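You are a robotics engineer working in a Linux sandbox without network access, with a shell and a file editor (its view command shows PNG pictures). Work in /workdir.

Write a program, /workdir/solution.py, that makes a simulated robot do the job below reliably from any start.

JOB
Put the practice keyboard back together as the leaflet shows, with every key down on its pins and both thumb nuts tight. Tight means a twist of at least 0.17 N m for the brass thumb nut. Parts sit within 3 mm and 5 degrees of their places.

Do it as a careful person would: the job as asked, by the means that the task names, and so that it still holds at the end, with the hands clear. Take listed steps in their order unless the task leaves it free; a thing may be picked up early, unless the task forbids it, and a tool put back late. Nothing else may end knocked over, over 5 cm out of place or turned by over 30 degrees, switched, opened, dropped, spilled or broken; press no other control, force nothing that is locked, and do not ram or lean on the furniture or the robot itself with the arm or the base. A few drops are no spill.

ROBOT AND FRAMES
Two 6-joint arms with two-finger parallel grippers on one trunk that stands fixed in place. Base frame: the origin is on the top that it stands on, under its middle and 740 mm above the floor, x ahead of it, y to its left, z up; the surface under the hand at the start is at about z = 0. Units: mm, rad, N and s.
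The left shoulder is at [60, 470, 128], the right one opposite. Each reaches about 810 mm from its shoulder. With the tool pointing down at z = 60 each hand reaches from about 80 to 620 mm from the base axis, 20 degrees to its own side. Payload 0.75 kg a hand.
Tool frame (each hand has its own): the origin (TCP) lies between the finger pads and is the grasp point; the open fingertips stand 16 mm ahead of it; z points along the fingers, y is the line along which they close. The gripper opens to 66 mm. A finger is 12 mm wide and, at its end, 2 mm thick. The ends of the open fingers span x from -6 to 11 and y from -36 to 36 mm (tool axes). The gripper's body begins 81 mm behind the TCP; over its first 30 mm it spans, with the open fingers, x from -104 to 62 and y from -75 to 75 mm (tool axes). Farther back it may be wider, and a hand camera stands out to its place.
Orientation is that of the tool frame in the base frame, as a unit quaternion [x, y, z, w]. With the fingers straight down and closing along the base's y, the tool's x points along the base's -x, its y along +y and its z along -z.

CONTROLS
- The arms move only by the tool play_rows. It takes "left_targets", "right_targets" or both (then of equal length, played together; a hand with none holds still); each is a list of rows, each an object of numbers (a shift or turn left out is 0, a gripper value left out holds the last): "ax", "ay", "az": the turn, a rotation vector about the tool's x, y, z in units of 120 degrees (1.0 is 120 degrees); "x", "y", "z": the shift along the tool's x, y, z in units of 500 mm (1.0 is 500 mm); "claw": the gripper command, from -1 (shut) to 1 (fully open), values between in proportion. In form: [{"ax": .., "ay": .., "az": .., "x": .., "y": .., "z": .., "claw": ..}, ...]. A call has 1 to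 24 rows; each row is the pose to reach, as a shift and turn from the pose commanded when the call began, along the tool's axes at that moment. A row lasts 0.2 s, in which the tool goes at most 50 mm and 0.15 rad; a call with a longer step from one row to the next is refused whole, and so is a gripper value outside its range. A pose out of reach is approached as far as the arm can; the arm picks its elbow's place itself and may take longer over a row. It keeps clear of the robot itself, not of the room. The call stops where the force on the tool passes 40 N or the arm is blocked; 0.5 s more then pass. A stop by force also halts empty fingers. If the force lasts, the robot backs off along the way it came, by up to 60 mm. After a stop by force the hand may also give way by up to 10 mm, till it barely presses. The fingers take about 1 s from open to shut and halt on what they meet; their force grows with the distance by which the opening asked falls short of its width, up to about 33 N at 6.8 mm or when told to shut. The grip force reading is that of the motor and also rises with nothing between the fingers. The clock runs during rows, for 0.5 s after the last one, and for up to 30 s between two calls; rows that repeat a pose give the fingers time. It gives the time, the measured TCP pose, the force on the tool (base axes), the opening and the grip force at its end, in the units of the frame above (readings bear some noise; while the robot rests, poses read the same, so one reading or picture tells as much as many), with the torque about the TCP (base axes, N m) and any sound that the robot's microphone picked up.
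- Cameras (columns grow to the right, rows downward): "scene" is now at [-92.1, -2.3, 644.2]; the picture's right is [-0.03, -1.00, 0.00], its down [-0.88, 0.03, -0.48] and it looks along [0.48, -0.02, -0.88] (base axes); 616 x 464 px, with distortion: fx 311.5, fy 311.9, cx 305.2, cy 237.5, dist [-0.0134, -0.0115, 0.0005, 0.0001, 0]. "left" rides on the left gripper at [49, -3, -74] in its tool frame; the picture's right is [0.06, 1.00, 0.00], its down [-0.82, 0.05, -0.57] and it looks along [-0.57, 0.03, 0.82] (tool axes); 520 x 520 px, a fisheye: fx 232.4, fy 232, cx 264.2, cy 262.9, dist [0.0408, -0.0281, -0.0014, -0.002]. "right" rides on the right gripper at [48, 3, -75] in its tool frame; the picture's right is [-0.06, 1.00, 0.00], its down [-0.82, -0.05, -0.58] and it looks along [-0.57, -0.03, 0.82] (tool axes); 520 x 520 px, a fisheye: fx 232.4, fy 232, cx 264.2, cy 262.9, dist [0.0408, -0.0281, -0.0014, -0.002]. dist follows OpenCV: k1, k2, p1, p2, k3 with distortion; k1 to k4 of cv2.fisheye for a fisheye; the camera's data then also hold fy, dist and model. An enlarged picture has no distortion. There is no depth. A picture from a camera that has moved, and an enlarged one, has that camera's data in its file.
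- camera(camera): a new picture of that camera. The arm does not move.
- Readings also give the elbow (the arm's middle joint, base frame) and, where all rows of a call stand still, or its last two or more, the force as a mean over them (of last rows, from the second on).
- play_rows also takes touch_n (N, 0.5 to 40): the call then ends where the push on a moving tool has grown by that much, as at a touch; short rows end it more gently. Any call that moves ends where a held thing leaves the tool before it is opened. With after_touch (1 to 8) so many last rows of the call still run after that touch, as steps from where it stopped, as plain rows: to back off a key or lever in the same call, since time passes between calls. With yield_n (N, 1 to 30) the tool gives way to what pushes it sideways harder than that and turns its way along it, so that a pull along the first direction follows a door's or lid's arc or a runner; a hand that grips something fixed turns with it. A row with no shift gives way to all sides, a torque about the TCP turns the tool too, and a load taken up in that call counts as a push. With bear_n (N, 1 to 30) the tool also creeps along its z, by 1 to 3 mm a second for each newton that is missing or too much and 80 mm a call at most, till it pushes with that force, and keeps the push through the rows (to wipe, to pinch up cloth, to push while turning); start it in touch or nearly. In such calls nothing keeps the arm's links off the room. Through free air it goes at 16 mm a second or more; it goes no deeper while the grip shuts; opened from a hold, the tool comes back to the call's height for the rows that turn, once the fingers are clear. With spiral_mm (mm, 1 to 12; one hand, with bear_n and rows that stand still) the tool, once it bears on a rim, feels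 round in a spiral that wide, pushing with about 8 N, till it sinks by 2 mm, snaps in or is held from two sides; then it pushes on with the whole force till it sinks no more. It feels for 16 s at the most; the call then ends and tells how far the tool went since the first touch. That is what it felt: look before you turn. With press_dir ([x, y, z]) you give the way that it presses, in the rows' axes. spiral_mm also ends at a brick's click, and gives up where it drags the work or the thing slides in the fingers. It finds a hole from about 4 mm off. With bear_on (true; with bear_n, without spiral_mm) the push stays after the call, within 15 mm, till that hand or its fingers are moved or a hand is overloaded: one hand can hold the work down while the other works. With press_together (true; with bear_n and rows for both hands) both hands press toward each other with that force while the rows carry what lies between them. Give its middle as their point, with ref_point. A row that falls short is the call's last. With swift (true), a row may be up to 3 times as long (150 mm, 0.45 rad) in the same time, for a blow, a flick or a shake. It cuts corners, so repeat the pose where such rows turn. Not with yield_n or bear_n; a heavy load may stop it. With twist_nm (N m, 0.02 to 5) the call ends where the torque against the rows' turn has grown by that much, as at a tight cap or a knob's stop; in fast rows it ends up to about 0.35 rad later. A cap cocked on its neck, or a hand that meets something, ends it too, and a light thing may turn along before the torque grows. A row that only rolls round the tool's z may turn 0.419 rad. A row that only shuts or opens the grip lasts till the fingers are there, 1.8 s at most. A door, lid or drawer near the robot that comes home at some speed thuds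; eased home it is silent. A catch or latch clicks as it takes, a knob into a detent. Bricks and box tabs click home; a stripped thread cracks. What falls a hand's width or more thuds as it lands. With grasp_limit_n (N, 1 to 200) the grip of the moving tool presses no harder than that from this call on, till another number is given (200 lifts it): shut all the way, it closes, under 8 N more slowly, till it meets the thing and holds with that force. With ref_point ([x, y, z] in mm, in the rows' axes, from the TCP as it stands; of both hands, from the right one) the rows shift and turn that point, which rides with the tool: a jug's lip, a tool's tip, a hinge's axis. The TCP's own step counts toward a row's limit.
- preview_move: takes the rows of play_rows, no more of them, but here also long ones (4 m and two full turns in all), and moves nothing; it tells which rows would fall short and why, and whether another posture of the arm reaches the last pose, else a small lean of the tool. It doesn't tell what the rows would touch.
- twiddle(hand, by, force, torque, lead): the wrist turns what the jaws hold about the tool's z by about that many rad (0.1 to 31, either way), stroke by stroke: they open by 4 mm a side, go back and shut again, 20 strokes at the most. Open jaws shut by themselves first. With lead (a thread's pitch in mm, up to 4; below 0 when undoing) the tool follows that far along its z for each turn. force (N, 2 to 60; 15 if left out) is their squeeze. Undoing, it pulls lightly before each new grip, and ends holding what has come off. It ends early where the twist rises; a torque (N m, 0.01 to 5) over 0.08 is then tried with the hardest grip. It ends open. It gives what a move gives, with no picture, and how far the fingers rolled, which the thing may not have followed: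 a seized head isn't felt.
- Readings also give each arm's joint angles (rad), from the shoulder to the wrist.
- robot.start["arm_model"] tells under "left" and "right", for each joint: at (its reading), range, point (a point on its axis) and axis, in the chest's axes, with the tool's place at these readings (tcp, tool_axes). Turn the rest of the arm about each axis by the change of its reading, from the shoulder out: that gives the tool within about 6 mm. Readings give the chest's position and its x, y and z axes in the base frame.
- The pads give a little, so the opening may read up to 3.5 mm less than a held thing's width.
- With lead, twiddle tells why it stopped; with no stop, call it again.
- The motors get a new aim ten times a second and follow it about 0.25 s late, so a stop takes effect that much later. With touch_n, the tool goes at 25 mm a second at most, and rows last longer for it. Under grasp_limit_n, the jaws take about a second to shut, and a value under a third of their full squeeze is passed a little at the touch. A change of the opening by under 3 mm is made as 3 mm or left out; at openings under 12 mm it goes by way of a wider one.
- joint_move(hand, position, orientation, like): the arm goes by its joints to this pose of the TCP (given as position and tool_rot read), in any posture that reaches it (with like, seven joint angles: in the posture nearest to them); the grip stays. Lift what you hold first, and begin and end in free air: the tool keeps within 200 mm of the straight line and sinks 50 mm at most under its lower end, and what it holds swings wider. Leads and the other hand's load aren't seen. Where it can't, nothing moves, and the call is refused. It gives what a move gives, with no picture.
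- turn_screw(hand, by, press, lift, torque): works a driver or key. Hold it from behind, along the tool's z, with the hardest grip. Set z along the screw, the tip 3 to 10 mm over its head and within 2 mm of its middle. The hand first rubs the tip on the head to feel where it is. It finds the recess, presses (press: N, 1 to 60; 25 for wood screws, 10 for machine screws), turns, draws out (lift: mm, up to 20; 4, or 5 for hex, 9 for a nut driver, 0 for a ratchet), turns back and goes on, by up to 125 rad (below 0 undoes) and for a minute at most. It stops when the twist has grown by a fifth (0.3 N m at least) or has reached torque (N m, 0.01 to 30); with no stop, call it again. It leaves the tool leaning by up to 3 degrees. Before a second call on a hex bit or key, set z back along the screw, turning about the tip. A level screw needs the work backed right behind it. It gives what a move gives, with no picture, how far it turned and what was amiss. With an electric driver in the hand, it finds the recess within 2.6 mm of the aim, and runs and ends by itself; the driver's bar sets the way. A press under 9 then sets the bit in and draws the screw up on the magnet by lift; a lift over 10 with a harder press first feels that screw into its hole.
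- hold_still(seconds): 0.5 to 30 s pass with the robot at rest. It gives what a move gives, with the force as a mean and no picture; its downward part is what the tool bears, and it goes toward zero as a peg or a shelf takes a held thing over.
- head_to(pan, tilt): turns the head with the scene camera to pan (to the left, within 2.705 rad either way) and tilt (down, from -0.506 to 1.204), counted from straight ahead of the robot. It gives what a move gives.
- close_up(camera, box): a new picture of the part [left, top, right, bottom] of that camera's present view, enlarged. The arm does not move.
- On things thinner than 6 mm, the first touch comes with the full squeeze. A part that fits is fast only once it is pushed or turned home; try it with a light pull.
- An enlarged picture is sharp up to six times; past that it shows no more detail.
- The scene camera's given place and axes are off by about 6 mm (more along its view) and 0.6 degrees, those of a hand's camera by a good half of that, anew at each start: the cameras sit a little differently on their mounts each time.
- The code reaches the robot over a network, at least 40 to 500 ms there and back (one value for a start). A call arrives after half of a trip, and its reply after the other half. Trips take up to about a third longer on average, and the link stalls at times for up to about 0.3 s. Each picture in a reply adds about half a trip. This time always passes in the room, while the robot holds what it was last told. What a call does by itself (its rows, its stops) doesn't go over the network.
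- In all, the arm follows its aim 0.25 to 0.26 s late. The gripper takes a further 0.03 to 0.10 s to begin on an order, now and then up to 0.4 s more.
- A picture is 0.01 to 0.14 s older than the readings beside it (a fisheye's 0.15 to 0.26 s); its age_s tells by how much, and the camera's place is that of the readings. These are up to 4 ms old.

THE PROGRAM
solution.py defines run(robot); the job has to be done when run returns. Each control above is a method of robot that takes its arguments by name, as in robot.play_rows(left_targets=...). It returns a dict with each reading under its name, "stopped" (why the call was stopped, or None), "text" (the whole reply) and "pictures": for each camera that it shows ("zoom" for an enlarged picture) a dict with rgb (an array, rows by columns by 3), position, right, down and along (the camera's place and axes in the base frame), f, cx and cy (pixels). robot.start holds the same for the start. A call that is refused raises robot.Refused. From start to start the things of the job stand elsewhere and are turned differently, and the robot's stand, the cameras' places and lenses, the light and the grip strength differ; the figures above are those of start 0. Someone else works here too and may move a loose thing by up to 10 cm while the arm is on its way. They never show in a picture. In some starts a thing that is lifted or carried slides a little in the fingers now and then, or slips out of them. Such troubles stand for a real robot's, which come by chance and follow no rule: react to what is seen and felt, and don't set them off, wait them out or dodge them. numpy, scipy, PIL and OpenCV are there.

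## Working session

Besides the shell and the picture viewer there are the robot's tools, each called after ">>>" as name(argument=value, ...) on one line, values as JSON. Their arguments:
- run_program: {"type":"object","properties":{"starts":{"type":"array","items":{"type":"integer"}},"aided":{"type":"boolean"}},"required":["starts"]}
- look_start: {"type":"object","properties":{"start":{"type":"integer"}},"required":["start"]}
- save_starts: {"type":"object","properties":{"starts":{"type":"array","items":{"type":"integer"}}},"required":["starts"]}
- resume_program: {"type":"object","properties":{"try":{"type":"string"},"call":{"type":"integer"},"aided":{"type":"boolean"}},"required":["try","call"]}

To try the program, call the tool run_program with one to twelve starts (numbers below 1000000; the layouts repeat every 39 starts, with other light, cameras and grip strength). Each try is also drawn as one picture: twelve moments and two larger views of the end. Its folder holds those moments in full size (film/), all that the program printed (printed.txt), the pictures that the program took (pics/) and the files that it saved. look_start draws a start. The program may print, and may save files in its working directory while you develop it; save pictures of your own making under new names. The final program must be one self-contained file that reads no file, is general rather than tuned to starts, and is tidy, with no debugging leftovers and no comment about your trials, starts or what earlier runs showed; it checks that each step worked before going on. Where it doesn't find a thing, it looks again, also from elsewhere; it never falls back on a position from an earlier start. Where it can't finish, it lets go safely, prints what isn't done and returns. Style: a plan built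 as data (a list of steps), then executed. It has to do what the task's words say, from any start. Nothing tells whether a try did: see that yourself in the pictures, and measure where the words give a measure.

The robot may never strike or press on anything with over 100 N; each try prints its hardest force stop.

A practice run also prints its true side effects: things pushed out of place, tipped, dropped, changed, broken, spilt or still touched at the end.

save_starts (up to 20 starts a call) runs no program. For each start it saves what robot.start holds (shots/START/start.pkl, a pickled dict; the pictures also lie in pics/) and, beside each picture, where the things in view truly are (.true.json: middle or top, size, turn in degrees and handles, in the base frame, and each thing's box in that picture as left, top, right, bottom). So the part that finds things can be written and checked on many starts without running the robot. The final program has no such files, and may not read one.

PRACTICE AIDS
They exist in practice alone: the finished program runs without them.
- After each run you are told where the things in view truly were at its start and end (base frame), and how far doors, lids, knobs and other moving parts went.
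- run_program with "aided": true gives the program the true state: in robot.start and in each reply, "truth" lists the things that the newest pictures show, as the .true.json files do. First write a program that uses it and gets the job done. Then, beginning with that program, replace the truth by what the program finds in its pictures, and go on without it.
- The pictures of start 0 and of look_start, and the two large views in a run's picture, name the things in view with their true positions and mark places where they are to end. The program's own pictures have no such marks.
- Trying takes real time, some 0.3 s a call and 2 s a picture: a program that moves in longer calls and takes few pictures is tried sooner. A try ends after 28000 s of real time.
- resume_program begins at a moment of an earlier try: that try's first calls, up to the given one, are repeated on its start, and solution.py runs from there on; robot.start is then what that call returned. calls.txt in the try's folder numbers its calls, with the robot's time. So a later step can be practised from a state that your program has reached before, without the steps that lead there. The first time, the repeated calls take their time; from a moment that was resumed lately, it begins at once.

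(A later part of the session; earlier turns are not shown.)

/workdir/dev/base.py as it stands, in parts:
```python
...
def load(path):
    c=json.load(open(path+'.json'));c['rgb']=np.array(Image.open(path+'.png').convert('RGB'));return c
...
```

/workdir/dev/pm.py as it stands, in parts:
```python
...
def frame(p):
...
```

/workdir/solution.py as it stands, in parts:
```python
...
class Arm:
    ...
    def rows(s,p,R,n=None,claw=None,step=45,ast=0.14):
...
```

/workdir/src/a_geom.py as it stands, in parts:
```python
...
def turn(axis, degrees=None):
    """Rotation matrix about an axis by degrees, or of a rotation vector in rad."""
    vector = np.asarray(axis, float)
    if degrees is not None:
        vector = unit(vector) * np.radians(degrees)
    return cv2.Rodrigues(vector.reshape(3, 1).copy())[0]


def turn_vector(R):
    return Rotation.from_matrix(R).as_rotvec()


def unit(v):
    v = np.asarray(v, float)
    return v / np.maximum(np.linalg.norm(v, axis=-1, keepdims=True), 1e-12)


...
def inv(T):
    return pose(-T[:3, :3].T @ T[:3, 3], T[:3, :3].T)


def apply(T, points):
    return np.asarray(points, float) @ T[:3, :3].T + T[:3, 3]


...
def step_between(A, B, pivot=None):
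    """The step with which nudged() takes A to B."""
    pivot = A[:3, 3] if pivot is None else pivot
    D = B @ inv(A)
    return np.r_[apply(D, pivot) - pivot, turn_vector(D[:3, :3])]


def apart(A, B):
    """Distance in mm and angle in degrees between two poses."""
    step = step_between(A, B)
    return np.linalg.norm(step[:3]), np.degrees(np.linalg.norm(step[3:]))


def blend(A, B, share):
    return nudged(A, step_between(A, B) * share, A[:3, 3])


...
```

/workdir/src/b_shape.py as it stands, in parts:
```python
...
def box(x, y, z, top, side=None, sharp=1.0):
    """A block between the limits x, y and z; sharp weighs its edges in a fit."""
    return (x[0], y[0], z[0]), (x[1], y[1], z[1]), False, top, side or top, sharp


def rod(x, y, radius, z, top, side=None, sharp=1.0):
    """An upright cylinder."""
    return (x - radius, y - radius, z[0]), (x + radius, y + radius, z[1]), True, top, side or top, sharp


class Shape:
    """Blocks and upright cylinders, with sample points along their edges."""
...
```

View /tmp/m.png

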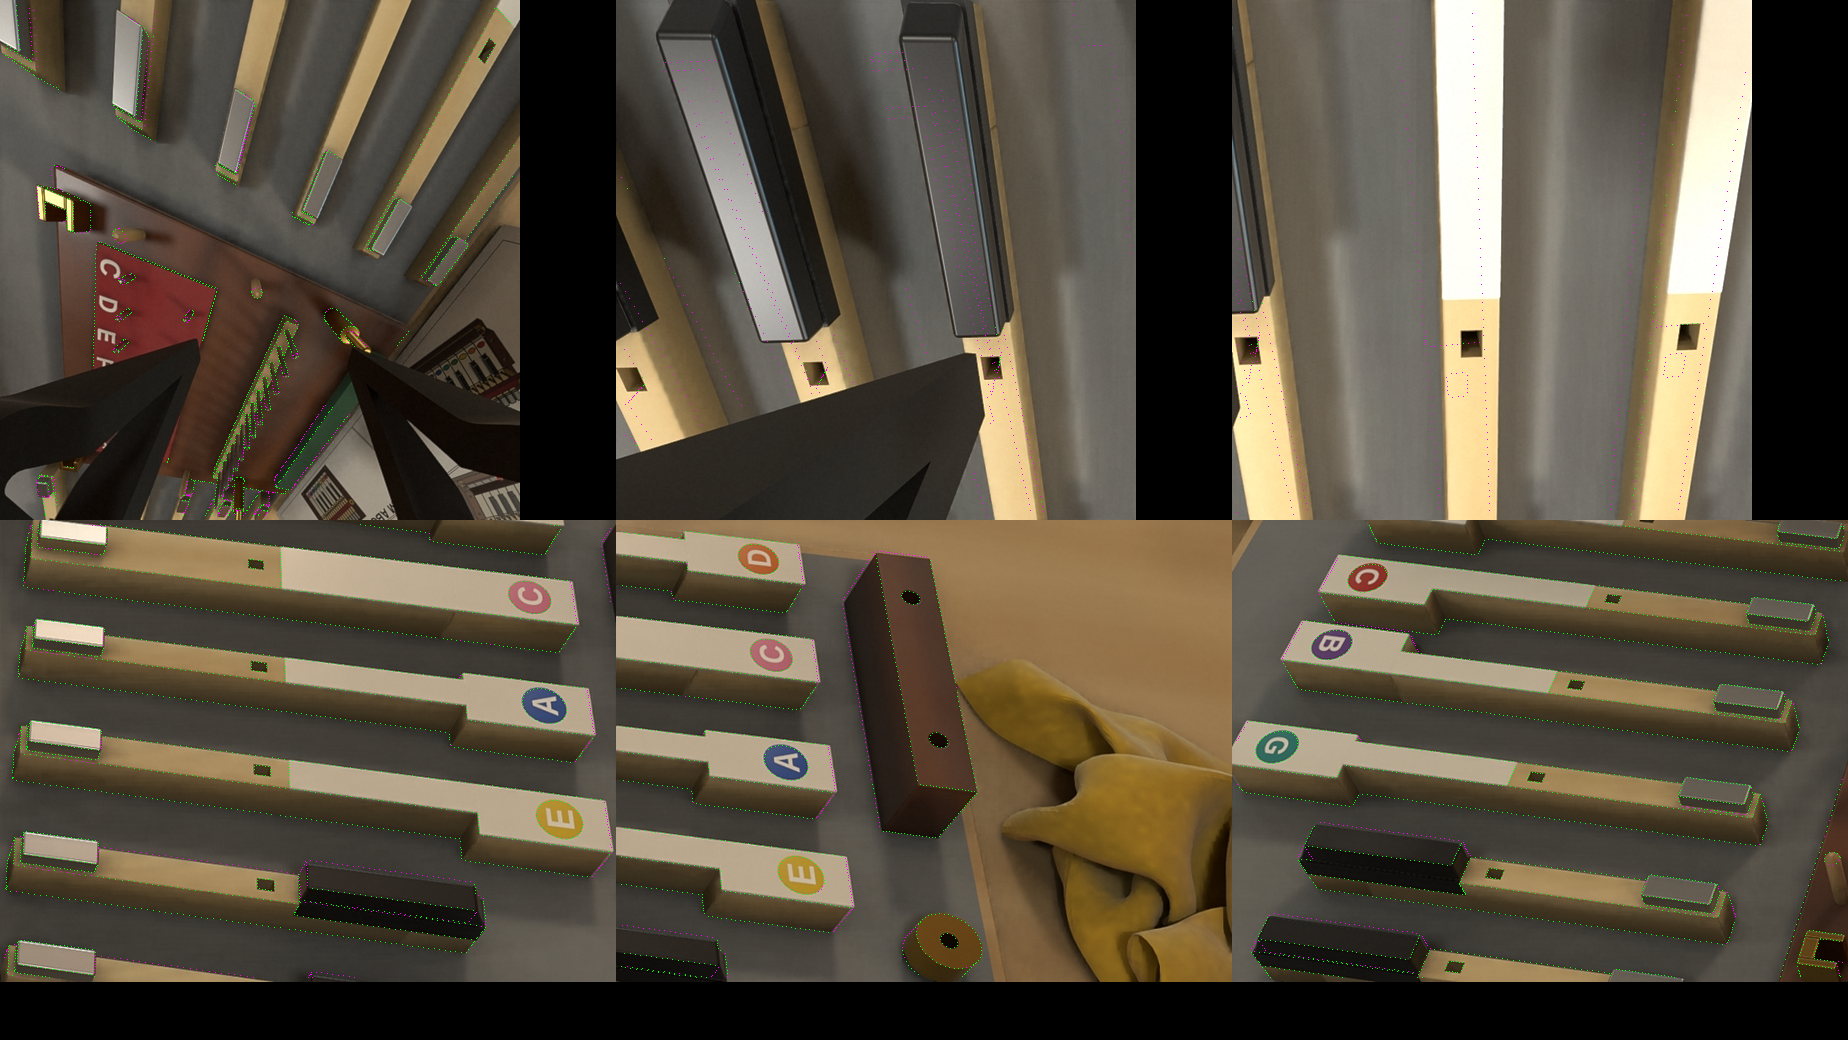

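```bash
cd /workdir; cat > src/c_parts.py <<'E'
# --------------------------------------------------------------- the parts
# The frame's origin lies on the table under the middle of the balance pin row; its x runs from the
# key fronts to the key tails and its y toward the low notes.  A key's origin is the lower end of its
# balance hole, any other part's the middle of its underside; x runs along each part.

PITCH = 23.5
TAILS = ([PITCH + PITCH * 3 / 5 * (4.5 - i) for i in range(5)]
         + [PITCH - PITCH * 4 / 7 * (i + 0.5) for i in range(7)] + [-3.5 * PITCH])
WHITE_NOTES, BLACK_NOTES = (0, 2, 4, 5, 7, 9, 11, 12), (1, 3, 6, 8, 10)
DOTS = ('red', 'orange', 'yellow', 'leaf', 'teal', 'blue', 'purple', 'pink')
MAT_TOP, BASE_TOP, KEY_SEAT, KEY_HEIGHT, PIN_TOP = 8.0, 28.0, 39.8, 20.0, 77.5
SIDE_Y, CHEEK_X, DOWEL_TOP, SLAT_X, SLOT_TOP = 107.0, -67.0, 56.0, -135.9, 43.7
STUD_X, POST_TOP, STUD_TOP, RAIL_HEIGHT, NUT_HEIGHT = 29.9, 64.5, 88.9, 8.0, 12.5


def frame_shape():
    solids = [box((-145.7, 96.3), (-121.1, 121.1), (16, BASE_TOP), 'walnut', sharp=0.4),
              box((-124, -53.5), (-94.1, 94.1), (BASE_TOP, 31), 'felt'),
              box((-3.9, 6.1), (-94, 94), (BASE_TOP, KEY_SEAT), 'wood'),
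              box((70.1, 90.1), (-94, 94), (BASE_TOP, 39.6), 'green')]
    solids += [rod(0, y, 1.6, (KEY_SEAT, PIN_TOP - 1.5), 'steel', sharp=0.4) for y in TAILS]
    solids += [rod(-104, (3.5 - i) * PITCH, 1.6, (31, 45), 'steel', sharp=0.2) for i in range(8)]
    solids += [rod(-66, TAILS[note], 1.6, (31, 45), 'steel', sharp=0.2) for note in BLACK_NOTES]
    for s in (1, -1):
        wall, end = sorted((97.4 * s, 111.5 * s)), sorted((106 * s, 111.5 * s))
        solids += [rod(STUD_X, s * SIDE_Y, 5.65, (BASE_TOP, POST_TOP), 'brass'),
                   rod(STUD_X, s * SIDE_Y, 2.35, (POST_TOP, STUD_TOP), 'brass'),
                   rod(CHEEK_X - 36, s * SIDE_Y, 3, (BASE_TOP, DOWEL_TOP - 2), 'dowel'),
                   rod(CHEEK_X + 36, s * SIDE_Y, 3, (BASE_TOP, DOWEL_TOP - 2), 'dowel'),
                   box((SLAT_X - 7.4, SLAT_X - 4.5), wall, (BASE_TOP, SLOT_TOP), 'brass', sharp=0.6),
                   box((SLAT_X + 4.5, SLAT_X + 7.4), wall, (BASE_TOP, SLOT_TOP), 'brass', sharp=0.6),
                   box((SLAT_X - 4.5, SLAT_X + 4.5), end, (BASE_TOP, SLOT_TOP), 'brass', sharp=0.6)]
    return Shape(solids)


def key_tail(half, start):
    return [box((start, 92), (-half, half), (0, KEY_HEIGHT), 'wood'),
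            box((-3.05, 3.05), (-2.22, 2.22), (KEY_HEIGHT, KEY_HEIGHT + 0.02), 'hole', sharp=2),
            box((-3.05, 3.05), (-2.22, 2.22), (-0.02, 0), 'hole', sharp=2),
            box((62.3, 89.7), (-4.85, 4.85), (KEY_HEIGHT, 26.6), 'lead', sharp=0.25)]


def white_key_shape(index):
    note = WHITE_NOTES[index]
    head = (3.5 - index) * PITCH - TAILS[note]
    half = ((PITCH if note == 12 else PITCH * 3 / 5 if note < 5 else PITCH * 4 / 7) - 1) / 2
    return Shape(key_tail(half, -10.1) + [
        box((-80, -10.1), (-half, half), (0, KEY_HEIGHT), 'ivory', 'wood'),
        box((-128, -80), (head - 11.25, head + 11.25), (0, KEY_HEIGHT), 'ivory', 'wood'),
        rod(-110.1, head, 8.35, (KEY_HEIGHT, KEY_HEIGHT + 0.05), DOTS[index], sharp=2)])


def black_key_shape():
    return Shape(key_tail(6.2, -12) + [
        box((-78, -12), (-6.2, 6.2), (0, 10.8), 'wood'),
        box((-78, -12), (-6.2, 6.2), (10.8, 21.5), 'ebony'),
        box((-76, -13), (-5, 5), (21.5, 31), 'ebony', sharp=0.6)])


def bored(solid, holes, radius):
    """A solid with dark through holes at these x."""
    top = solid[1][2]
    return Shape([solid] + [rod(x, 0, radius, z, 'pit', sharp=2) for x in holes for z in ((top, top + 0.02), (-0.02, 0))])


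FRAME = frame_shape()
WHITE_KEYS = [white_key_shape(i) for i in range(8)]
BLACK_KEY = black_key_shape()
CHEEK = bored(box((-59, 59), (-11, 11), (0, 34), 'walnut'), (-36, 36), 3.45)
SLAT = Shape([box((-105, 105), (-4, 4), (0, 26), 'walnut')])
RAIL = bored(box((-116, 116), (-9, 9), (0, RAIL_HEIGHT), 'crimson'), (-SIDE_Y, SIDE_Y), 3.5)
NUT = bored(rod(0, 0, 11.6, (0, NUT_HEIGHT), 'brass'), (0,), 3.05)


E
cat > src/e_kin.py <<'E'
# -------------------------------------------------------------- kinematics

JOINTS = [0, 1, 3, 4, 5, 6]


class Chain:
    """Forward and inverse kinematics of one arm, in the base frame."""

    def __init__(self, start, side):
        model = start['arm_model'][side]
        chest = pose(start['chest position'], np.array(start['chest axes'], float).T)
        self.zero = np.array(model['at'])[JOINTS]
        self.range = np.array(model['range'])[JOINTS]
        self.points = apply(chest, np.array(model['point'])[JOINTS])
        self.axes = unit(np.array(model['axis'])[JOINTS]) @ chest[:3, :3].T
        u, _, vt = np.linalg.svd(np.array(model['tool_axes'], float).T)
        self.tool = chest @ pose(model['tcp'], u @ vt)

    def forward(self, q):
        """The tool's pose, and the points and axes of the joints."""
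        T, points, axes = np.eye(4), np.empty((6, 3)), np.empty((6, 3))
        for i in range(6):
            points[i], axes[i] = apply(T, self.points[i]), T[:3, :3] @ self.axes[i]
            R = turn(self.axes[i] * (q[i] - self.zero[i]))
            T = T @ pose(self.points[i] - R @ self.points[i], R)
        return T @ self.tool, points, axes

    def pose(self, q):
        return self.forward(q)[0]

    def jacobian(self, q):
        T, points, axes = self.forward(q)
        return T, np.vstack([np.cross(axes, T[:3, 3] - points).T, axes.T])

    def solve(self, goal, q):
        """Joint angles near q that bring the tool to the goal, or as near as they get."""
        weight = np.array([1, 1, 1, 200, 200, 200.0])
        for _ in range(40):
            T, J = self.jacobian(q)
            miss, J = step_between(T, goal) * weight, J * weight[:, None]
            if np.linalg.norm(miss) < 0.002:
                break
            step = np.linalg.solve(J.T @ J + 4 * np.eye(6), J.T @ miss)
            q = q + step * min(1, 0.4 / np.abs(step).max())
        return q

    def angles(self, reply, side):
        """Joint angles from a reading, sharpened by the finer reading of the tool's place."""
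        q = np.array(reply[side + '_joint angles'])[JOINTS]
        T, J = self.jacobian(q)
        seen = pose(reply[side + '_position'], Rotation.from_quat(reply[side + '_tool_rot']).as_matrix())
        weight = np.r_[[1 / 0.05] * 3, [1 / 0.0007] * 3]
        A = np.vstack([J * weight[:, None], np.eye(6) / 0.0003])
        return q + np.linalg.lstsq(A, np.r_[step_between(T, seen) * weight, np.zeros(6)], rcond=None)[0]


E
cat > dev/x0.py <<'E'
import pickle
LOG=open('log.txt','w')
np.set_printoptions(precision=2,suppress=True,linewidth=200)
def log(*a): print(*a,file=LOG);LOG.flush()
DOWN=np.diag([-1.,1,-1])
class A0:
    def __init__(s,robot,side):
        s.r=robot;s.side=side;s.ch=Chain(robot.start,side);s.q=s.ch.angles(robot.start,side);s.qc=s.q.copy()
    def sync(s,T):
        r=s.r.joint_move(hand=s.side,position=[float(v) for v in T[:3,3]],orientation=[float(v) for v in Rotation.from_matrix(T[:3,:3]).as_quat()])
        s.q=s.ch.angles(r,s.side);s.qc=s.ch.solve(T,s.q);return r
    def play(s,qs,claw=None,**kw):
        C=s.ch.pose(s.qc);rows=[]
        for q in qs:
            D=inv(C)@s.ch.pose(q);a=turn_vector(D[:3,:3])/(2*np.pi/3);x=D[:3,3]/500
            rows.append(dict(zip(('x','y','z','ax','ay','az'),map(float,np.r_[x,a]))))
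            if claw is not None: rows[-1]['claw']=claw
        r=s.r.play_rows(**{s.side+'_targets':rows},**kw);s.qc=np.array(qs[-1]);s.q=s.ch.angles(r,s.side);s.last=r;return r
    def go(s,T,**kw):
        C=s.ch.pose(s.qc);d,a=apart(C,T);n=int(max(1,np.ceil(max(d/45,a/8))));qs=[s.qc]
        for i in range(n):qs.append(s.ch.solve(blend(C,T,(i+1)/n),qs[-1]))
        qs=qs[1:]
        while qs:r=s.play(qs[:24],**kw);qs=qs[24:]
        return r
    def hold(s,t):
        r=s.r.hold_still(seconds=t);s.q=s.ch.angles(r,s.side);return r
E
cat > dev/x1.py <<'E'
def run(robot):
    D={}
    for side,y in (('left',80),('right',-60)):
        A=A0(robot,side)
        log(side,'fk check',apart(A.ch.pose(A.q),pose(robot.start[side+'_position'],Rotation.from_quat(robot.start[side+'_tool_rot']).as_matrix())))
        q0=A.q.copy()
        T=pose((370,y,150),turn(Z,180 if side=='left' else -180)@DOWN)
        r=A.sync(pose((370,y,150),DOWN));log(r['t'],r['stopped'],A.q,A.qc)
        qc=A.qc.copy();rec=[]
        def note(r,tag): rec.append((tag,r['t'],A.qc-qc,A.q-qc,r[side+'_ft_force'],r[side+'_wrist_torque']))
        note(r,'sync')
        seq=list(range(1,9))+list(range(7,-9,-1))+list(range(-7,5))
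        for k in seq:
            note(A.play([qc+k*0.004]),'step')
        for t in (0.5,1,2,4): note(A.hold(t),'hold')
        for amp in (0.015,0.025):
          for pat in ([1,-.85,.7,-.55,.4,-.25,0],[1,1,-.8,-.8,.6,.6,-.4,-.4,.2,0]):
            for sgn in (1,-1):
                note(A.play([qc+sgn*0.04]),'far')
                note(A.play([qc+amp*a for a in pat]),f'dither{amp}/{len(pat)}')
                note(A.hold(1),'hold')
        D[side]=rec
        for tag,t,a,b,f,m in rec: log(tag,t,a*1000,(b-a)*1000,f)
        A.go(pose((350,y*5,250),DOWN))
    pickle.dump(D,open('rec.pkl','wb'))
E
cat src/a_geom.py src/b_shape.py src/c_parts.py src/d_fit.py src/e_kin.py dev/x0.py dev/x1.py > solution.py
```

```text
(no output)
```

>>> run_program(starts=[1], aided=true)

```text
start 1: the program crashed; ended at 46 s after 46 calls; force stops 0; side effects: none; picture: runs/008_start1/film.png
truly, at the start (base frame, mm): red-dot piano key middle [431.0, 342.0, 22.0], turned 180.0 degrees; orange-dot piano key middle [485.0, -182.0, 22.0], turned 0.0 degrees; yellow-dot piano key middle [327.0, -182.0, 22.0], turned 0.0 degrees; green-dot piano key middle [480.0, 342.0, 22.0], turned 180.0 degrees; teal-dot piano key middle [336.0, 342.0, 22.0], turned -180.0 degrees; blue-dot piano key middle [379.0, -182.0, 22.0], turned 0.0 degrees; purple-dot piano key middle [392.0, 342.0, 22.0], turned -180.0 degrees; pink-dot piano key middle [433.0, -182.0, 22.0], turned 0.0 degrees; black piano key middle [290.0, 317.0, 24.0], turned -180.0 degrees; black piano key middle [247.0, 317.0, 24.0], turned 180.0 degrees; black piano key middle [204.0, 317.0, 24.0], turned 180.0 degrees; black piano key middle [282.0, -157.0, 24.0], turned 0.0 degrees; black piano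 key middle [237.0, -157.0, 24.0], turned 0.0 degrees; cheek block middle [516.0, 539.0, 11.0], turned -115.0 degrees; cheek block middle [425.0, -328.0, 25.0], turned -90.0 degrees; front slat middle [185.0, 80.0, 21.0], turned -90.0 degrees
truly, at the end (base frame, mm): red-dot piano key middle [431.0, 342.0, 22.0], turned 180.0 degrees; orange-dot piano key middle [485.0, -182.0, 22.0], turned 0.0 degrees; yellow-dot piano key middle [327.0, -182.0, 22.0], turned 0.0 degrees; green-dot piano key middle [480.0, 342.0, 22.0], turned 180.0 degrees; teal-dot piano key middle [336.0, 342.0, 22.0], turned -180.0 degrees; blue-dot piano key middle [379.0, -182.0, 22.0], turned 0.0 degrees; purple-dot piano key middle [392.0, 342.0, 22.0], turned -180.0 degrees; pink-dot piano key middle [433.0, -182.0, 22.0], turned 0.0 degrees; black piano key middle [290.0, 317.0, 24.0], turned -180.0 degrees; black piano key middle [247.0, 317.0, 24.0], turned 180.0 degrees; black piano key middle [204.0, 317.0, 24.0], turned 180.0 degrees; black piano key middle [282.0, -157.0, 24.0], turned 0.0 degrees; black piano key middle [237.0, -157.0, 24.0], turned 0.0 degrees; cheek block middle [516.0, 539.0, 11.0], turned -115.0 degrees; cheek block middle [425.0, -328.0, 25.0], turned -90.0 degrees; front slat middle [185.0, 80.0, 21.0], turned -90.0 degrees
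Traceback (most recent call last):
  File "solution.py", line 630, in run
    note(A.play([qc+amp*a for a in pat]),f'dither{amp}/{len(pat)}')
         ~~~~~~^^^^^^^^^^^^^^^^^^^^^^^^^
  File "solution.py", line 602, in play
    r=s.r.play_rows(**{s.side+'_targets':rows},**kw);s.qc=np.array(qs[-1]);s.q=s.ch.angles(r,s.side);s.last=r;return r
Refused: row 1 steps farther than a row can; nothing moved
```

```bash
cd /workdir; cat runs/008_start1/log.txt; sed -i 's/sgn\*0.04\]/sgn*0.025]/; s/(0.015,0.025)/(0.015,0.022)/' dev/x1.py; cat src/a_geom.py src/b_shape.py src/c_parts.py src/d_fit.py src/e_kin.py dev/x0.py dev/x1.py > solution.py
```

```text
left fk check (np.float64(0.06156663720047689), np.float64(0.0587672216823067))
1.8 None [0.9  0.52 1.11 0.   1.54 0.89] [0.9  0.51 1.1  0.   1.53 0.9 ]
```

>>> run_program(starts=[1], aided=true)

```text
start 1: the program crashed; ended at 65 s after 58 calls; force stops 0; side effects: none; picture: runs/009_start1/film.png
truly, at the start (base frame, mm): red-dot piano key middle [431.0, 342.0, 22.0], turned 180.0 degrees; orange-dot piano key middle [485.0, -182.0, 22.0], turned 0.0 degrees; yellow-dot piano key middle [327.0, -182.0, 22.0], turned 0.0 degrees; green-dot piano key middle [480.0, 342.0, 22.0], turned 180.0 degrees; teal-dot piano key middle [336.0, 342.0, 22.0], turned -180.0 degrees; blue-dot piano key middle [379.0, -182.0, 22.0], turned 0.0 degrees; purple-dot piano key middle [392.0, 342.0, 22.0], turned -180.0 degrees; pink-dot piano key middle [433.0, -182.0, 22.0], turned 0.0 degrees; black piano key middle [290.0, 317.0, 24.0], turned -180.0 degrees; black piano key middle [247.0, 317.0, 24.0], turned 180.0 degrees; black piano key middle [204.0, 317.0, 24.0], turned 180.0 degrees; black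 piano key middle [282.0, -157.0, 24.0], turned 0.0 degrees; black piano key middle [237.0, -157.0, 24.0], turned 0.0 degrees; cheek block middle [516.0, 539.0, 11.0], turned -115.0 degrees; cheek block middle [425.0, -328.0, 25.0], turned -90.0 degrees; front slat middle [185.0, 80.0, 21.0], turned -90.0 degrees
truly, at the end (base frame, mm): red-dot piano key middle [431.0, 342.0, 22.0], turned 180.0 degrees; orange-dot piano key middle [485.0, -182.0, 22.0], turned 0.0 degrees; yellow-dot piano key middle [327.0, -182.0, 22.0], turned 0.0 degrees; green-dot piano key middle [480.0, 342.0, 22.0], turned 180.0 degrees; teal-dot piano key middle [336.0, 342.0, 22.0], turned -180.0 degrees; blue-dot piano key middle [379.0, -182.0, 22.0], turned 0.0 degrees; purple-dot piano key middle [392.0, 342.0, 22.0], turned -180.0 degrees; pink-dot piano key middle [433.0, -182.0, 22.0], turned 0.0 degrees; black piano key middle [290.0, 317.0, 24.0], turned -180.0 degrees; black piano key middle [247.0, 317.0, 24.0], turned 180.0 degrees; black piano key middle [204.0, 317.0, 24.0], turned 180.0 degrees; black piano key middle [282.0, -157.0, 24.0], turned 0.0 degrees; black piano key middle [237.0, -157.0, 24.0], turned 0.0 degrees; cheek block middle [516.0, 539.0, 11.0], turned -115.0 degrees; cheek block middle [425.0, -328.0, 25.0], turned -90.0 degrees; front slat middle [185.0, 80.0, 21.0], turned -90.0 degrees
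Traceback (most recent call last):
  File "solution.py", line 630, in run
    note(A.play([qc+amp*a for a in pat]),f'dither{amp}/{len(pat)}')
         ~~~~~~^^^^^^^^^^^^^^^^^^^^^^^^^
  File "solution.py", line 602, in play
    r=s.r.play_rows(**{s.side+'_targets':rows},**kw);s.qc=np.array(qs[-1]);s.q=s.ch.angles(r,s.side);s.last=r;return r
Refused: row 1 steps farther than a row can; nothing moved
```

```bash
cd /workdir; cat runs/009_start1/log.txt | cut -c1-170 | awk 'NR<62 || (NR>64 && NR%2==0) || NR>100' | sed 's/  */ /g; s/\[[^]]*\] \[/[/'
```

```text
left fk check (np.float64(0.06156663720047689), np.float64(0.0587672216823067))
1.8 None [0.9 0.51 1.1 0. 1.53 0.9 ]
```

```bash
cd /workdir; cat > dev/x1.py <<'E'
def run(robot):
    D={};S=np.array([1,1,1,1,-1,-1.])
    for side,y in (('left',80),('right',-60)):
        A=A0(robot,side)
        r=A.sync(pose((370,y,150),DOWN))
        qc=A.qc.copy();rec=[];D[side]=rec
        def note(r,tag):
            rec.append((tag,r['t'],(A.qc-qc)*S,(A.q-qc)*S,r[side+'_ft_force'],r[side+'_wrist_torque']));pickle.dump(D,open('rec.pkl','wb'))
        note(r,'sync')
        seq=list(range(1,9))+list(range(7,-9,-1))+list(range(-7,5))
        for k in seq:
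            note(A.play([qc+k*0.004*S]),'step')
        for t in (0.5,1,2,4): note(A.hold(t),'hold')
        for amp in (0.015,0.025):
          for pat in ([1,-.85,.7,-.55,.4,-.25,0],[1,1,-.8,-.8,.6,.6,-.4,-.4,.2,0]):
            for sgn in (1,-1):
                note(A.play([qc+sgn*0.035*S]),'far')
                note(A.play([qc+amp*a*S for a in pat]),f'dither{amp}/{len(pat)}')
                note(A.hold(1),'hold')
        A.go(pose((350,y*5,250),DOWN))
E
cat src/a_geom.py src/b_shape.py src/c_parts.py src/d_fit.py src/e_kin.py dev/x0.py dev/x1.py > solution.py; python3 -c "import matplotlib; print(matplotlib.__version__)"; python3 -c "import numba" ; python3 -c "import torch"; which gcc
```

```text
Traceback (most recent call last):
  File "<string>", line 1, in <module>
    import matplotlib; print(matplotlib.__version__)
    ^^^^^^^^^^^^^^^^^
ModuleNotFoundError: No module named 'matplotlib'
Traceback (most recent call last):
  File "<string>", line 1, in <module>
    import numba
ModuleNotFoundError: No module named 'numba'
Traceback (most recent call last):
  File "<string>", line 1, in <module>
    import torch
ModuleNotFoundError: No module named 'torch'
which: no gcc in (/usr/local/sbin:/usr/local/bin:/usr/sbin:/usr/bin:/sbin:/bin)
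```

>>> run_program(starts=[1], aided=true)

```text
start 1: the program crashed; ended at 46 s after 46 calls; force stops 0; side effects: none; picture: runs/010_start1/film.png
truly, at the start (base frame, mm): red-dot piano key middle [431.0, 342.0, 22.0], turned 180.0 degrees; orange-dot piano key middle [485.0, -182.0, 22.0], turned 0.0 degrees; yellow-dot piano key middle [327.0, -182.0, 22.0], turned 0.0 degrees; green-dot piano key middle [480.0, 342.0, 22.0], turned 180.0 degrees; teal-dot piano key middle [336.0, 342.0, 22.0], turned -180.0 degrees; blue-dot piano key middle [379.0, -182.0, 22.0], turned 0.0 degrees; purple-dot piano key middle [392.0, 342.0, 22.0], turned -180.0 degrees; pink-dot piano key middle [433.0, -182.0, 22.0], turned 0.0 degrees; black piano key middle [290.0, 317.0, 24.0], turned -180.0 degrees; black piano key middle [247.0, 317.0, 24.0], turned 180.0 degrees; black piano key middle [204.0, 317.0, 24.0], turned 180.0 degrees; black piano key middle [282.0, -157.0, 24.0], turned 0.0 degrees; black piano key middle [237.0, -157.0, 24.0], turned 0.0 degrees; cheek block middle [516.0, 539.0, 11.0], turned -115.0 degrees; cheek block middle [425.0, -328.0, 25.0], turned -90.0 degrees; front slat middle [185.0, 80.0, 21.0], turned -90.0 degrees
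truly, at the end (base frame, mm): red-dot piano key middle [431.0, 342.0, 22.0], turned 180.0 degrees; orange-dot piano key middle [485.0, -182.0, 22.0], turned 0.0 degrees; yellow-dot piano key middle [327.0, -182.0, 22.0], turned 0.0 degrees; green-dot piano key middle [480.0, 342.0, 22.0], turned 180.0 degrees; teal-dot piano key middle [336.0, 342.0, 22.0], turned -180.0 degrees; blue-dot piano key middle [379.0, -182.0, 22.0], turned 0.0 degrees; purple-dot piano key middle [392.0, 342.0, 22.0], turned -180.0 degrees; pink-dot piano key middle [433.0, -182.0, 22.0], turned 0.0 degrees; black piano key middle [290.0, 317.0, 24.0], turned -180.0 degrees; black piano key middle [247.0, 317.0, 24.0], turned 180.0 degrees; black piano key middle [204.0, 317.0, 24.0], turned 180.0 degrees; black piano key middle [282.0, -157.0, 24.0], turned 0.0 degrees; black piano key middle [237.0, -157.0, 24.0], turned 0.0 degrees; cheek block middle [516.0, 539.0, 11.0], turned -115.0 degrees; cheek block middle [425.0, -328.0, 25.0], turned -90.0 degrees; front slat middle [185.0, 80.0, 21.0], turned -90.0 degrees
Traceback (most recent call last):
  File "solution.py", line 628, in run
    note(A.play([qc+amp*a*S for a in pat]),f'dither{amp}/{len(pat)}')
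         ~~~~~~^^^^^^^^^^^^^^^^^^^^^^^^^^^
  File "solution.py", line 602, in play
    r=s.r.play_rows(**{s.side+'_targets':rows},**kw);s.qc=np.array(qs[-1]);s.q=s.ch.angles(r,s.side);s.last=r;return r
Refused: row 1 steps farther than a row can; nothing moved
```

```bash
cd /workdir; python3 -c "
import pickle,numpy as np
D=pickle.load(open('runs/010_start1/rec.pkl','rb'))
f=lambda v:' '.join('%5.1f'%x for x in v)
for a,b in zip(D['left'],D['right']):
    if a[0]!='far': print(a[0][-8:].ljust(8),'%3.0f'%(a[2][0]*1000),'|',f((a[3]-a[2])*1000),'|',f((b[3]-b[2])*1000))
"
```

```text
Traceback (most recent call last):
  File "<string>", line 5, in <module>
    for a,b in zip(D['left'],D['right']):
                             ~^^^^^^^^^
KeyError: 'right'
```

```bash
cd /workdir; python3 - <<'E'
s=open('dev/x0.py').read()
s=s.replace("""        for q in qs:
            D=inv""","""        qq=[s.qc]
        for q in qs:
            d,a=apart(s.ch.pose(qq[-1]),s.ch.pose(q));n=int(max(1,np.ceil(max(d/49,a/8.4))));q0=qq[-1]
            qq+=[q0+(q-q0)*(i+1)/n for i in range(n)]
        for q in qq[1:]:
            D=inv""")
open('dev/x0.py','w').write(s)
E
sed -i 's/S=np.array(\[1,1,1,1,-1,-1.\])/S=np.array([1,1,-1,1,1,-1.])/' dev/x1.py
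cat src/a_geom.py src/b_shape.py src/c_parts.py src/d_fit.py src/e_kin.py dev/x0.py dev/x1.py > solution.py
```

```text
(no output)
```

>>> run_program(starts=[1], aided=true)

```text
start 1: the program ran to its end; ended at 161 s after 132 calls; force stops 0; side effects: none; picture: runs/011_start1/film.png
truly, at the start (base frame, mm): red-dot piano key middle [431.0, 342.0, 22.0], turned 180.0 degrees; orange-dot piano key middle [485.0, -182.0, 22.0], turned 0.0 degrees; yellow-dot piano key middle [327.0, -182.0, 22.0], turned 0.0 degrees; green-dot piano key middle [480.0, 342.0, 22.0], turned 180.0 degrees; teal-dot piano key middle [336.0, 342.0, 22.0], turned -180.0 degrees; blue-dot piano key middle [379.0, -182.0, 22.0], turned 0.0 degrees; purple-dot piano key middle [392.0, 342.0, 22.0], turned -180.0 degrees; pink-dot piano key middle [433.0, -182.0, 22.0], turned 0.0 degrees; black piano key middle [290.0, 317.0, 24.0], turned -180.0 degrees; black piano key middle [247.0, 317.0, 24.0], turned 180.0 degrees; black piano key middle [204.0, 317.0, 24.0], turned 180.0 degrees; black piano key middle [282.0, -157.0, 24.0], turned 0.0 degrees; black piano key middle [237.0, -157.0, 24.0], turned 0.0 degrees; cheek block middle [516.0, 539.0, 11.0], turned -115.0 degrees; cheek block middle [425.0, -328.0, 25.0], turned -90.0 degrees; front slat middle [185.0, 80.0, 21.0], turned -90.0 degrees
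truly, at the end (base frame, mm): red-dot piano key middle [431.0, 342.0, 22.0], turned 180.0 degrees; orange-dot piano key middle [485.0, -182.0, 22.0], turned 0.0 degrees; yellow-dot piano key middle [327.0, -182.0, 22.0], turned 0.0 degrees; green-dot piano key middle [480.0, 342.0, 22.0], turned 180.0 degrees; teal-dot piano key middle [336.0, 342.0, 22.0], turned -180.0 degrees; blue-dot piano key middle [379.0, -182.0, 22.0], turned 0.0 degrees; purple-dot piano key middle [392.0, 342.0, 22.0], turned -180.0 degrees; pink-dot piano key middle [433.0, -182.0, 22.0], turned 0.0 degrees; black piano key middle [290.0, 317.0, 24.0], turned -180.0 degrees; black piano key middle [247.0, 317.0, 24.0], turned 180.0 degrees; black piano key middle [204.0, 317.0, 24.0], turned 180.0 degrees; black piano key middle [282.0, -157.0, 24.0], turned 0.0 degrees; black piano key middle [237.0, -157.0, 24.0], turned 0.0 degrees; cheek block middle [516.0, 539.0, 11.0], turned -115.0 degrees; cheek block middle [425.0, -328.0, 25.0], turned -90.0 degrees; front slat middle [185.0, 80.0, 21.0], turned -90.0 degrees
```

```bash
cd /workdir; python3 -c "
import pickle,numpy as np
D=pickle.load(open('runs/011_start1/rec.pkl','rb'))
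f=lambda v:' '.join('%5.1f'%x for x in v)
for a,b in zip(D['left'],D['right']):
    if a[0]!='far': print(a[0][-8:].ljust(8),'%3.0f'%(a[2][0]*1000),'|',f((a[3]-a[2])*1000),'|',f((b[3]-b[2])*1000))
"
```

```text
sync       0 |  -1.3  10.6 -13.3   1.5   8.3   6.4 |   0.6   9.1 -18.9   4.7  -1.3   6.6
step       4 |  -4.7   7.9 -15.8   2.6   1.2  -0.8 |  -3.5   8.5 -17.3   0.6  -2.4   0.3
step       8 |  -6.5  11.5 -11.1   0.2   5.9  -4.8 |  -5.1  11.3 -13.3   1.0   2.3  -3.5
step      12 |  -7.7   7.4 -14.9  -0.7  -3.2  -5.8 |  -3.2   8.1 -16.5  -2.7  -1.7  -5.5
step      16 |  -6.1   4.9 -19.7  -4.2  -6.1  -5.7 |  -5.1  11.0 -15.6  -2.7   1.3  -4.3
step      20 |  -6.2   8.0 -18.3  -1.5  -0.4  -4.8 |  -6.1   6.5 -19.6   2.5  -4.1  -3.4
step      24 |  -4.0  10.4 -12.8  -5.8   4.3  -8.9 |  -6.1   7.6 -20.0   1.5  -1.1  -3.7
step      28 |  -4.3   8.5 -16.9  -5.8  -3.1 -10.0 |  -2.8   8.7 -18.5  -2.7  -3.5  -6.4
step      32 |  -5.6  10.4 -12.2  -1.6   2.3  -7.7 |  -4.0  12.0 -12.7  -4.6   0.7  -4.6
step      28 |  -1.7  14.9  -7.0  -0.6   5.2  -0.9 |   0.0  16.1  -8.1   2.5   3.0  -0.6
step      24 |   1.9  19.0  -2.9   3.3   1.1   3.2 |   4.0  20.2  -4.7   1.6   5.5   3.5
step      20 |   5.8  23.2   0.9   2.3   5.1   2.3 |   4.5  23.9  -0.5   0.3   9.3   3.4
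step      16 |   4.0  27.6   1.3   6.6   3.4   6.0 |   2.8  28.4  -1.8   4.3   2.6   4.5
step      12 |   6.8  29.7 -10.3   3.6  -4.5   5.0 |   3.8  32.5   1.9   3.5   8.8   2.4
step       8 |   7.6  33.2  -7.7   1.2   1.4   5.2 |   6.0  36.4   3.1   1.7   3.6   6.3
step       4 |   5.4  33.9  -3.9   4.4   3.2   7.5 |   5.1  35.5   0.0   2.5   1.5   5.6
step       0 |   5.0  34.2  -1.7   6.6   4.3   8.1 |   5.1  36.7   0.1   1.1  -0.1   6.2
step      -4 |   4.0  36.4   2.5   5.3   6.2   7.3 |   3.4  34.4  -2.2   1.3  -0.1   6.4
step      -8 |   5.3  37.7   4.7   4.1   8.1   7.4 |   4.8  33.4  -5.9   0.6  -2.4   7.0
step     -12 |   3.4  35.5   0.1   6.4   5.3   8.2 |   4.6  36.5  -1.5   0.8   1.6   5.7
step     -16 |   1.2  32.9  -2.4   8.1   3.7  10.2 |   5.2  39.1   2.3  -0.5   5.5   6.4
step     -20 |   2.0  35.3   0.6   7.5   4.4   9.2 |   4.5  38.8   4.3   0.4   5.0   5.4
step     -24 |   5.8  31.0  -3.6   2.4  -2.2   6.0 |   5.0  38.2   2.9   2.6   4.7   4.4
step     -28 |   6.2  34.0  -1.5   2.9   1.9   8.2 |   6.1  38.6   3.7   3.3   4.2   2.3
step     -32 |   5.8  31.3  -6.0   3.5  -2.3   7.0 |   5.9  36.3  -0.8   3.6   0.6   3.4
step     -28 |   1.7  27.0  -9.6  -2.5   3.4  -0.9 |   1.8  30.2  -9.6  -0.4  -5.5  -2.6
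step     -24 |  -2.3  22.2 -14.6   0.4  -3.3  -2.9 |  -2.1  26.2 -13.8   0.6  -4.5  -4.6
step     -20 |  -4.7  18.1 -18.3  -3.1  -3.7  -6.8 |  -6.1  22.2 -17.0   2.5  -2.3  -1.7
step     -16 |  -5.6  14.2 -16.5  -1.4   1.7  -7.7 |  -4.9  17.5 -21.1  -0.3  -4.8  -3.9
step     -12 |  -7.8  10.0 -16.9  -0.9   2.2  -6.0 |  -6.7  14.5 -20.4  -0.4  -4.2  -3.0
step      -8 |  -7.5   6.3 -21.1   0.7  -3.9  -8.8 |  -1.5  11.4 -15.8  -4.4  -2.0  -6.6
step      -4 |  -6.7   5.7 -21.6  -1.8   0.4  -8.6 |  -2.9  13.4 -13.1  -5.2   2.6  -5.8
step       0 |  -7.0   3.0 -24.2  -0.7  -2.6  -9.7 |  -6.9   9.6 -16.6   1.3  -1.7  -2.4
step       4 |  -6.5   6.0 -22.7  -1.7  -5.9  -6.6 |  -3.3   6.9 -19.0  -2.2  -3.0  -3.5
step       8 |  -5.6   6.0 -21.7  -3.6  -4.1  -6.7 |  -5.1  10.8 -13.1  -2.0   2.6  -1.5
step      12 |  -4.5   6.4 -20.2  -6.0  -1.3  -8.9 |  -4.0   9.2 -15.3  -2.5   2.0  -5.7
step      16 |  -7.2   5.7 -22.8   0.3  -3.8  -5.8 |  -5.3   6.5 -18.9  -1.0  -6.0  -6.3
hold      16 |  -6.1   6.2 -21.5   0.6  -3.5  -6.0 |  -5.1   6.5 -18.9  -0.9  -6.0  -6.3
hold      16 |  -5.9   6.6 -20.8   0.6  -4.2  -5.7 |  -4.7   6.9 -19.1  -1.0  -7.0  -4.7
hold      16 |  -5.5   7.1 -19.5   0.7  -3.9  -5.8 |  -4.4   7.2 -19.0  -0.9  -7.2  -4.8
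hold      16 |  -4.4   7.6 -17.9   0.5  -3.8  -6.0 |  -4.1   7.1 -19.0  -0.8  -7.2  -4.8
r0.015/7   0 |  -0.2  29.1 -12.5   1.2  -6.5  -0.6 |  -0.5  27.2 -11.7   2.4  -7.7   0.4
hold       0 |  -0.2  28.6 -12.6   1.2  -6.6  -0.6 |  -0.4  26.2 -13.2   2.4  -8.6   0.4
r0.015/7   0 |  -0.8  12.2 -11.9   1.0   0.1  -0.5 |  -1.4  12.4 -12.4  -0.5  -2.2   0.6
hold       0 |  -0.5  12.1 -12.1   1.1   0.3  -0.6 |  -1.5  12.2 -12.5  -0.6  -2.0   0.6
0.015/10   0 |  -0.5  23.7 -11.0  -0.5  -3.5   3.1 |  -1.1  23.3 -16.7   2.6  -3.7   0.5
hold       0 |  -0.5  23.0 -11.4  -0.5  -3.8   3.1 |  -1.0  22.9 -16.4   2.6  -3.7   0.5
0.015/10   0 |   1.7  22.7  -9.4   1.2  -1.7  -2.6 |   0.7  19.6 -14.6  -0.9  -6.3  -0.6
hold       0 |   1.6  22.6  -9.3   1.3  -1.8  -2.6 |   0.7  19.5 -14.8  -0.9  -6.0  -0.6
r0.025/7   0 |  -1.5  24.4 -16.3   2.5  -8.6   3.3 |  -1.2  27.1 -13.4   2.3  -1.8   2.2
hold       0 |  -1.4  24.0 -16.0   2.6  -4.8   3.3 |  -1.2  26.7 -13.3   2.3  -1.6   2.2
r0.025/7   0 |  -0.4   9.0 -17.7  -2.7  -4.8  -0.6 |   1.1  19.3 -16.7  -0.7  -6.9   0.5
hold       0 |  -0.3   8.7 -18.9  -2.8  -5.1  -0.6 |   1.0  18.6 -17.3  -0.8  -7.0   0.5
0.025/10   0 |  -4.6  18.7 -11.7   1.2   4.1  -0.9 |  -1.5  18.1 -18.3   2.3  -0.7  -2.6
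hold       0 |  -4.3  19.2 -10.4   1.2   4.5  -0.6 |  -1.6  18.3 -16.9   2.3  -0.4  -2.9
0.025/10   0 |  -7.2  19.6  -4.5   2.5   3.5   4.1 |  -3.4  25.6 -16.5   1.0  -4.0   2.6
hold       0 |  -7.2  19.6  -4.5   2.5   3.5   4.1 |  -3.2  25.5 -15.7  -0.9  -3.8   2.5
```

```bash
cd /workdir; cat > dev/x2.py <<'E'
def run(robot):
    D={};rng=np.random.default_rng(1)
    A=A0(robot,'left')
    r=A.sync(pose((370,80,150),DOWN));qc=A.qc.copy()
    up=A.ch.solve(pose((370,80,180),DOWN),qc)-qc;log(up)
    off=np.array([.025,-.05,-.04,.03,.03,.03])
    pats={'one':[0],'lin3':[.66,.33,0],'lin6':[.83,.66,.5,.33,.17,0],'ease':[.5,.25,.12,.06,.03,0],'slow':list(np.linspace(.6,0,12)),'back':[.5,0,0,.2]}
    for name,pat in pats.items():
        rec=[];D[name]=rec
        for k in range(12):
            t=qc+(0 if k<4 else rng.uniform(-.01,.01,6))
            r=A.play([t+off,t+off,t+off]+[t+off*a for a in pat]+[t+off*pat[-1]])
            e=A.q-t
            A.hold(0.5)
            rec.append((t-qc,e,A.q-t))
        pickle.dump((D,A.ch.jacobian(qc)[1]),open('rec.pkl','wb'))
E
cat src/a_geom.py src/b_shape.py src/c_parts.py src/d_fit.py src/e_kin.py dev/x0.py dev/x2.py > solution.py
```

```text
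(no output)
```

>>> run_program(starts=[1], aided=true)

```text
start 1: the program ran to its end; ended at 258 s after 145 calls; force stops 0; side effects: none; picture: runs/012_start1/film.png
truly, at the start (base frame, mm): red-dot piano key middle [431.0, 342.0, 22.0], turned 180.0 degrees; orange-dot piano key middle [485.0, -182.0, 22.0], turned 0.0 degrees; yellow-dot piano key middle [327.0, -182.0, 22.0], turned 0.0 degrees; green-dot piano key middle [480.0, 342.0, 22.0], turned 180.0 degrees; teal-dot piano key middle [336.0, 342.0, 22.0], turned -180.0 degrees; blue-dot piano key middle [379.0, -182.0, 22.0], turned 0.0 degrees; purple-dot piano key middle [392.0, 342.0, 22.0], turned -180.0 degrees; pink-dot piano key middle [433.0, -182.0, 22.0], turned 0.0 degrees; black piano key middle [290.0, 317.0, 24.0], turned -180.0 degrees; black piano key middle [247.0, 317.0, 24.0], turned 180.0 degrees; black piano key middle [204.0, 317.0, 24.0], turned 180.0 degrees; black piano key middle [282.0, -157.0, 24.0], turned 0.0 degrees; black piano key middle [237.0, -157.0, 24.0], turned 0.0 degrees; cheek block middle [516.0, 539.0, 11.0], turned -115.0 degrees; cheek block middle [425.0, -328.0, 25.0], turned -90.0 degrees; front slat middle [185.0, 80.0, 21.0], turned -90.0 degrees
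truly, at the end (base frame, mm): red-dot piano key middle [431.0, 342.0, 22.0], turned 180.0 degrees; orange-dot piano key middle [485.0, -182.0, 22.0], turned 0.0 degrees; yellow-dot piano key middle [327.0, -182.0, 22.0], turned 0.0 degrees; green-dot piano key middle [480.0, 342.0, 22.0], turned 180.0 degrees; teal-dot piano key middle [336.0, 342.0, 22.0], turned -180.0 degrees; blue-dot piano key middle [379.0, -182.0, 22.0], turned 0.0 degrees; purple-dot piano key middle [392.0, 342.0, 22.0], turned -180.0 degrees; pink-dot piano key middle [433.0, -182.0, 22.0], turned 0.0 degrees; black piano key middle [290.0, 317.0, 24.0], turned -180.0 degrees; black piano key middle [247.0, 317.0, 24.0], turned 180.0 degrees; black piano key middle [204.0, 317.0, 24.0], turned 180.0 degrees; black piano key middle [282.0, -157.0, 24.0], turned 0.0 degrees; black piano key middle [237.0, -157.0, 24.0], turned 0.0 degrees; cheek block middle [516.0, 539.0, 11.0], turned -115.0 degrees; cheek block middle [425.0, -328.0, 25.0], turned -90.0 degrees; front slat middle [185.0, 80.0, 21.0], turned -90.0 degrees
```

```bash
cd /workdir; cat runs/012_start1/log.txt; python3 -c "
import pickle,numpy as np
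D,J=pickle.load(open('runs/012_start1/rec.pkl','rb'))
f=lambda v:' '.join('%5.1f'%x for x in v)
print(J[:3].round(0))
for n,r in D.items():
    r=np.array(r)
    print(n,'mean',f(r[:,2].mean(0)*1e3))
    print('  same sd',f(r[:4,2].std(0)*1e3),'| xyz',f((r[:4,2]@J[:3].T).std(0)))
    print('  rand sd',f(r[4:,2].std(0)*1e3),'| xyz',f((r[4:,2]@J[:3].T).std(0)))
    print('  creep  ',f((r[:,2]-r[:,1]).mean(0)*1e3),'|',f((r[:,2]-r[:,1]).std(0)*1e3))
"
```

```text
[ 0.   0.  -0.1  0.   0.1  0. ]
[[-390.   14. -131. -156. -124.    0.]
 [-310.  -17.  165. -124.  156.    0.]
 [  -0. -498. -300.    0.    0.   -0.]]
one mean   5.6   6.7   3.8   4.1   1.1   6.3
  same sd   0.9   2.6   2.2   1.7   3.5   0.6 | xyz   0.4   0.6   1.1
  rand sd   2.5   5.1   8.1   1.8   5.9   2.7 | xyz   0.6   1.1   0.6
  creep    -0.2   0.6   0.8  -0.1  -0.4  -0.3 |   0.2   0.5   1.1   0.1   0.9   0.6
lin3 mean   4.4   7.1   5.3   2.6  -1.1   4.7
  same sd   2.4   2.7   5.2   2.1   3.8   2.5 | xyz   0.9   0.7   0.3
  rand sd   1.5   3.2   4.3   1.6   3.1   2.3 | xyz   0.6   0.6   0.8
  creep    -0.1   0.2   1.0  -0.2  -0.5  -0.2 |   0.2   0.3   1.4   0.5   1.1   0.5
lin6 mean   6.7   5.8   6.4   1.8  -2.1   5.4
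  same sd   1.6   1.7   3.7   0.5   3.8   2.3 | xyz   0.5   0.6   0.5
  rand sd   1.3   2.7   3.2   1.0   1.9   2.2 | xyz   0.6   0.4   0.6
  creep    -0.2   0.8   0.3  -0.1   0.2  -0.0 |   0.1   0.9   0.6   0.3   0.7   0.0
ease mean   6.3   6.4   7.8   2.3  -2.1   6.1
  same sd   0.8   2.0   0.2   1.3   2.2   1.7 | xyz   0.2   0.6   1.1
  rand sd   0.9   2.3   2.9   1.8   3.7   1.3 | xyz   0.4   0.4   0.5
  creep    -0.2   0.2   0.5  -0.1   0.0  -0.3 |   0.2   0.2   0.4   0.5   0.3   0.6
slow mean   5.8   6.4   8.0   2.8  -3.2   3.9
  same sd   1.1   2.7   4.7   1.9   4.0   1.2 | xyz   0.2   0.3   0.3
  rand sd   1.3   2.5   2.5   2.6   2.8   1.3 | xyz   0.2   0.4   0.8
  creep    -0.2   0.2   0.5  -0.0  -0.1   0.1 |   0.1   0.3   0.5   0.1   0.4   0.5
back mean   5.7   7.0   2.0   5.1   6.8   5.8
  same sd   1.0   3.6   5.5   1.6   2.8   1.1 | xyz   0.6   0.7   1.0
  rand sd   1.7   4.4   7.4   1.3   3.9   2.8 | xyz   0.8   1.1   0.4
  creep     0.0   0.0  -0.1   0.0  -0.3   0.0 |   0.1   0.1   0.3   0.1   0.9   0.0
```

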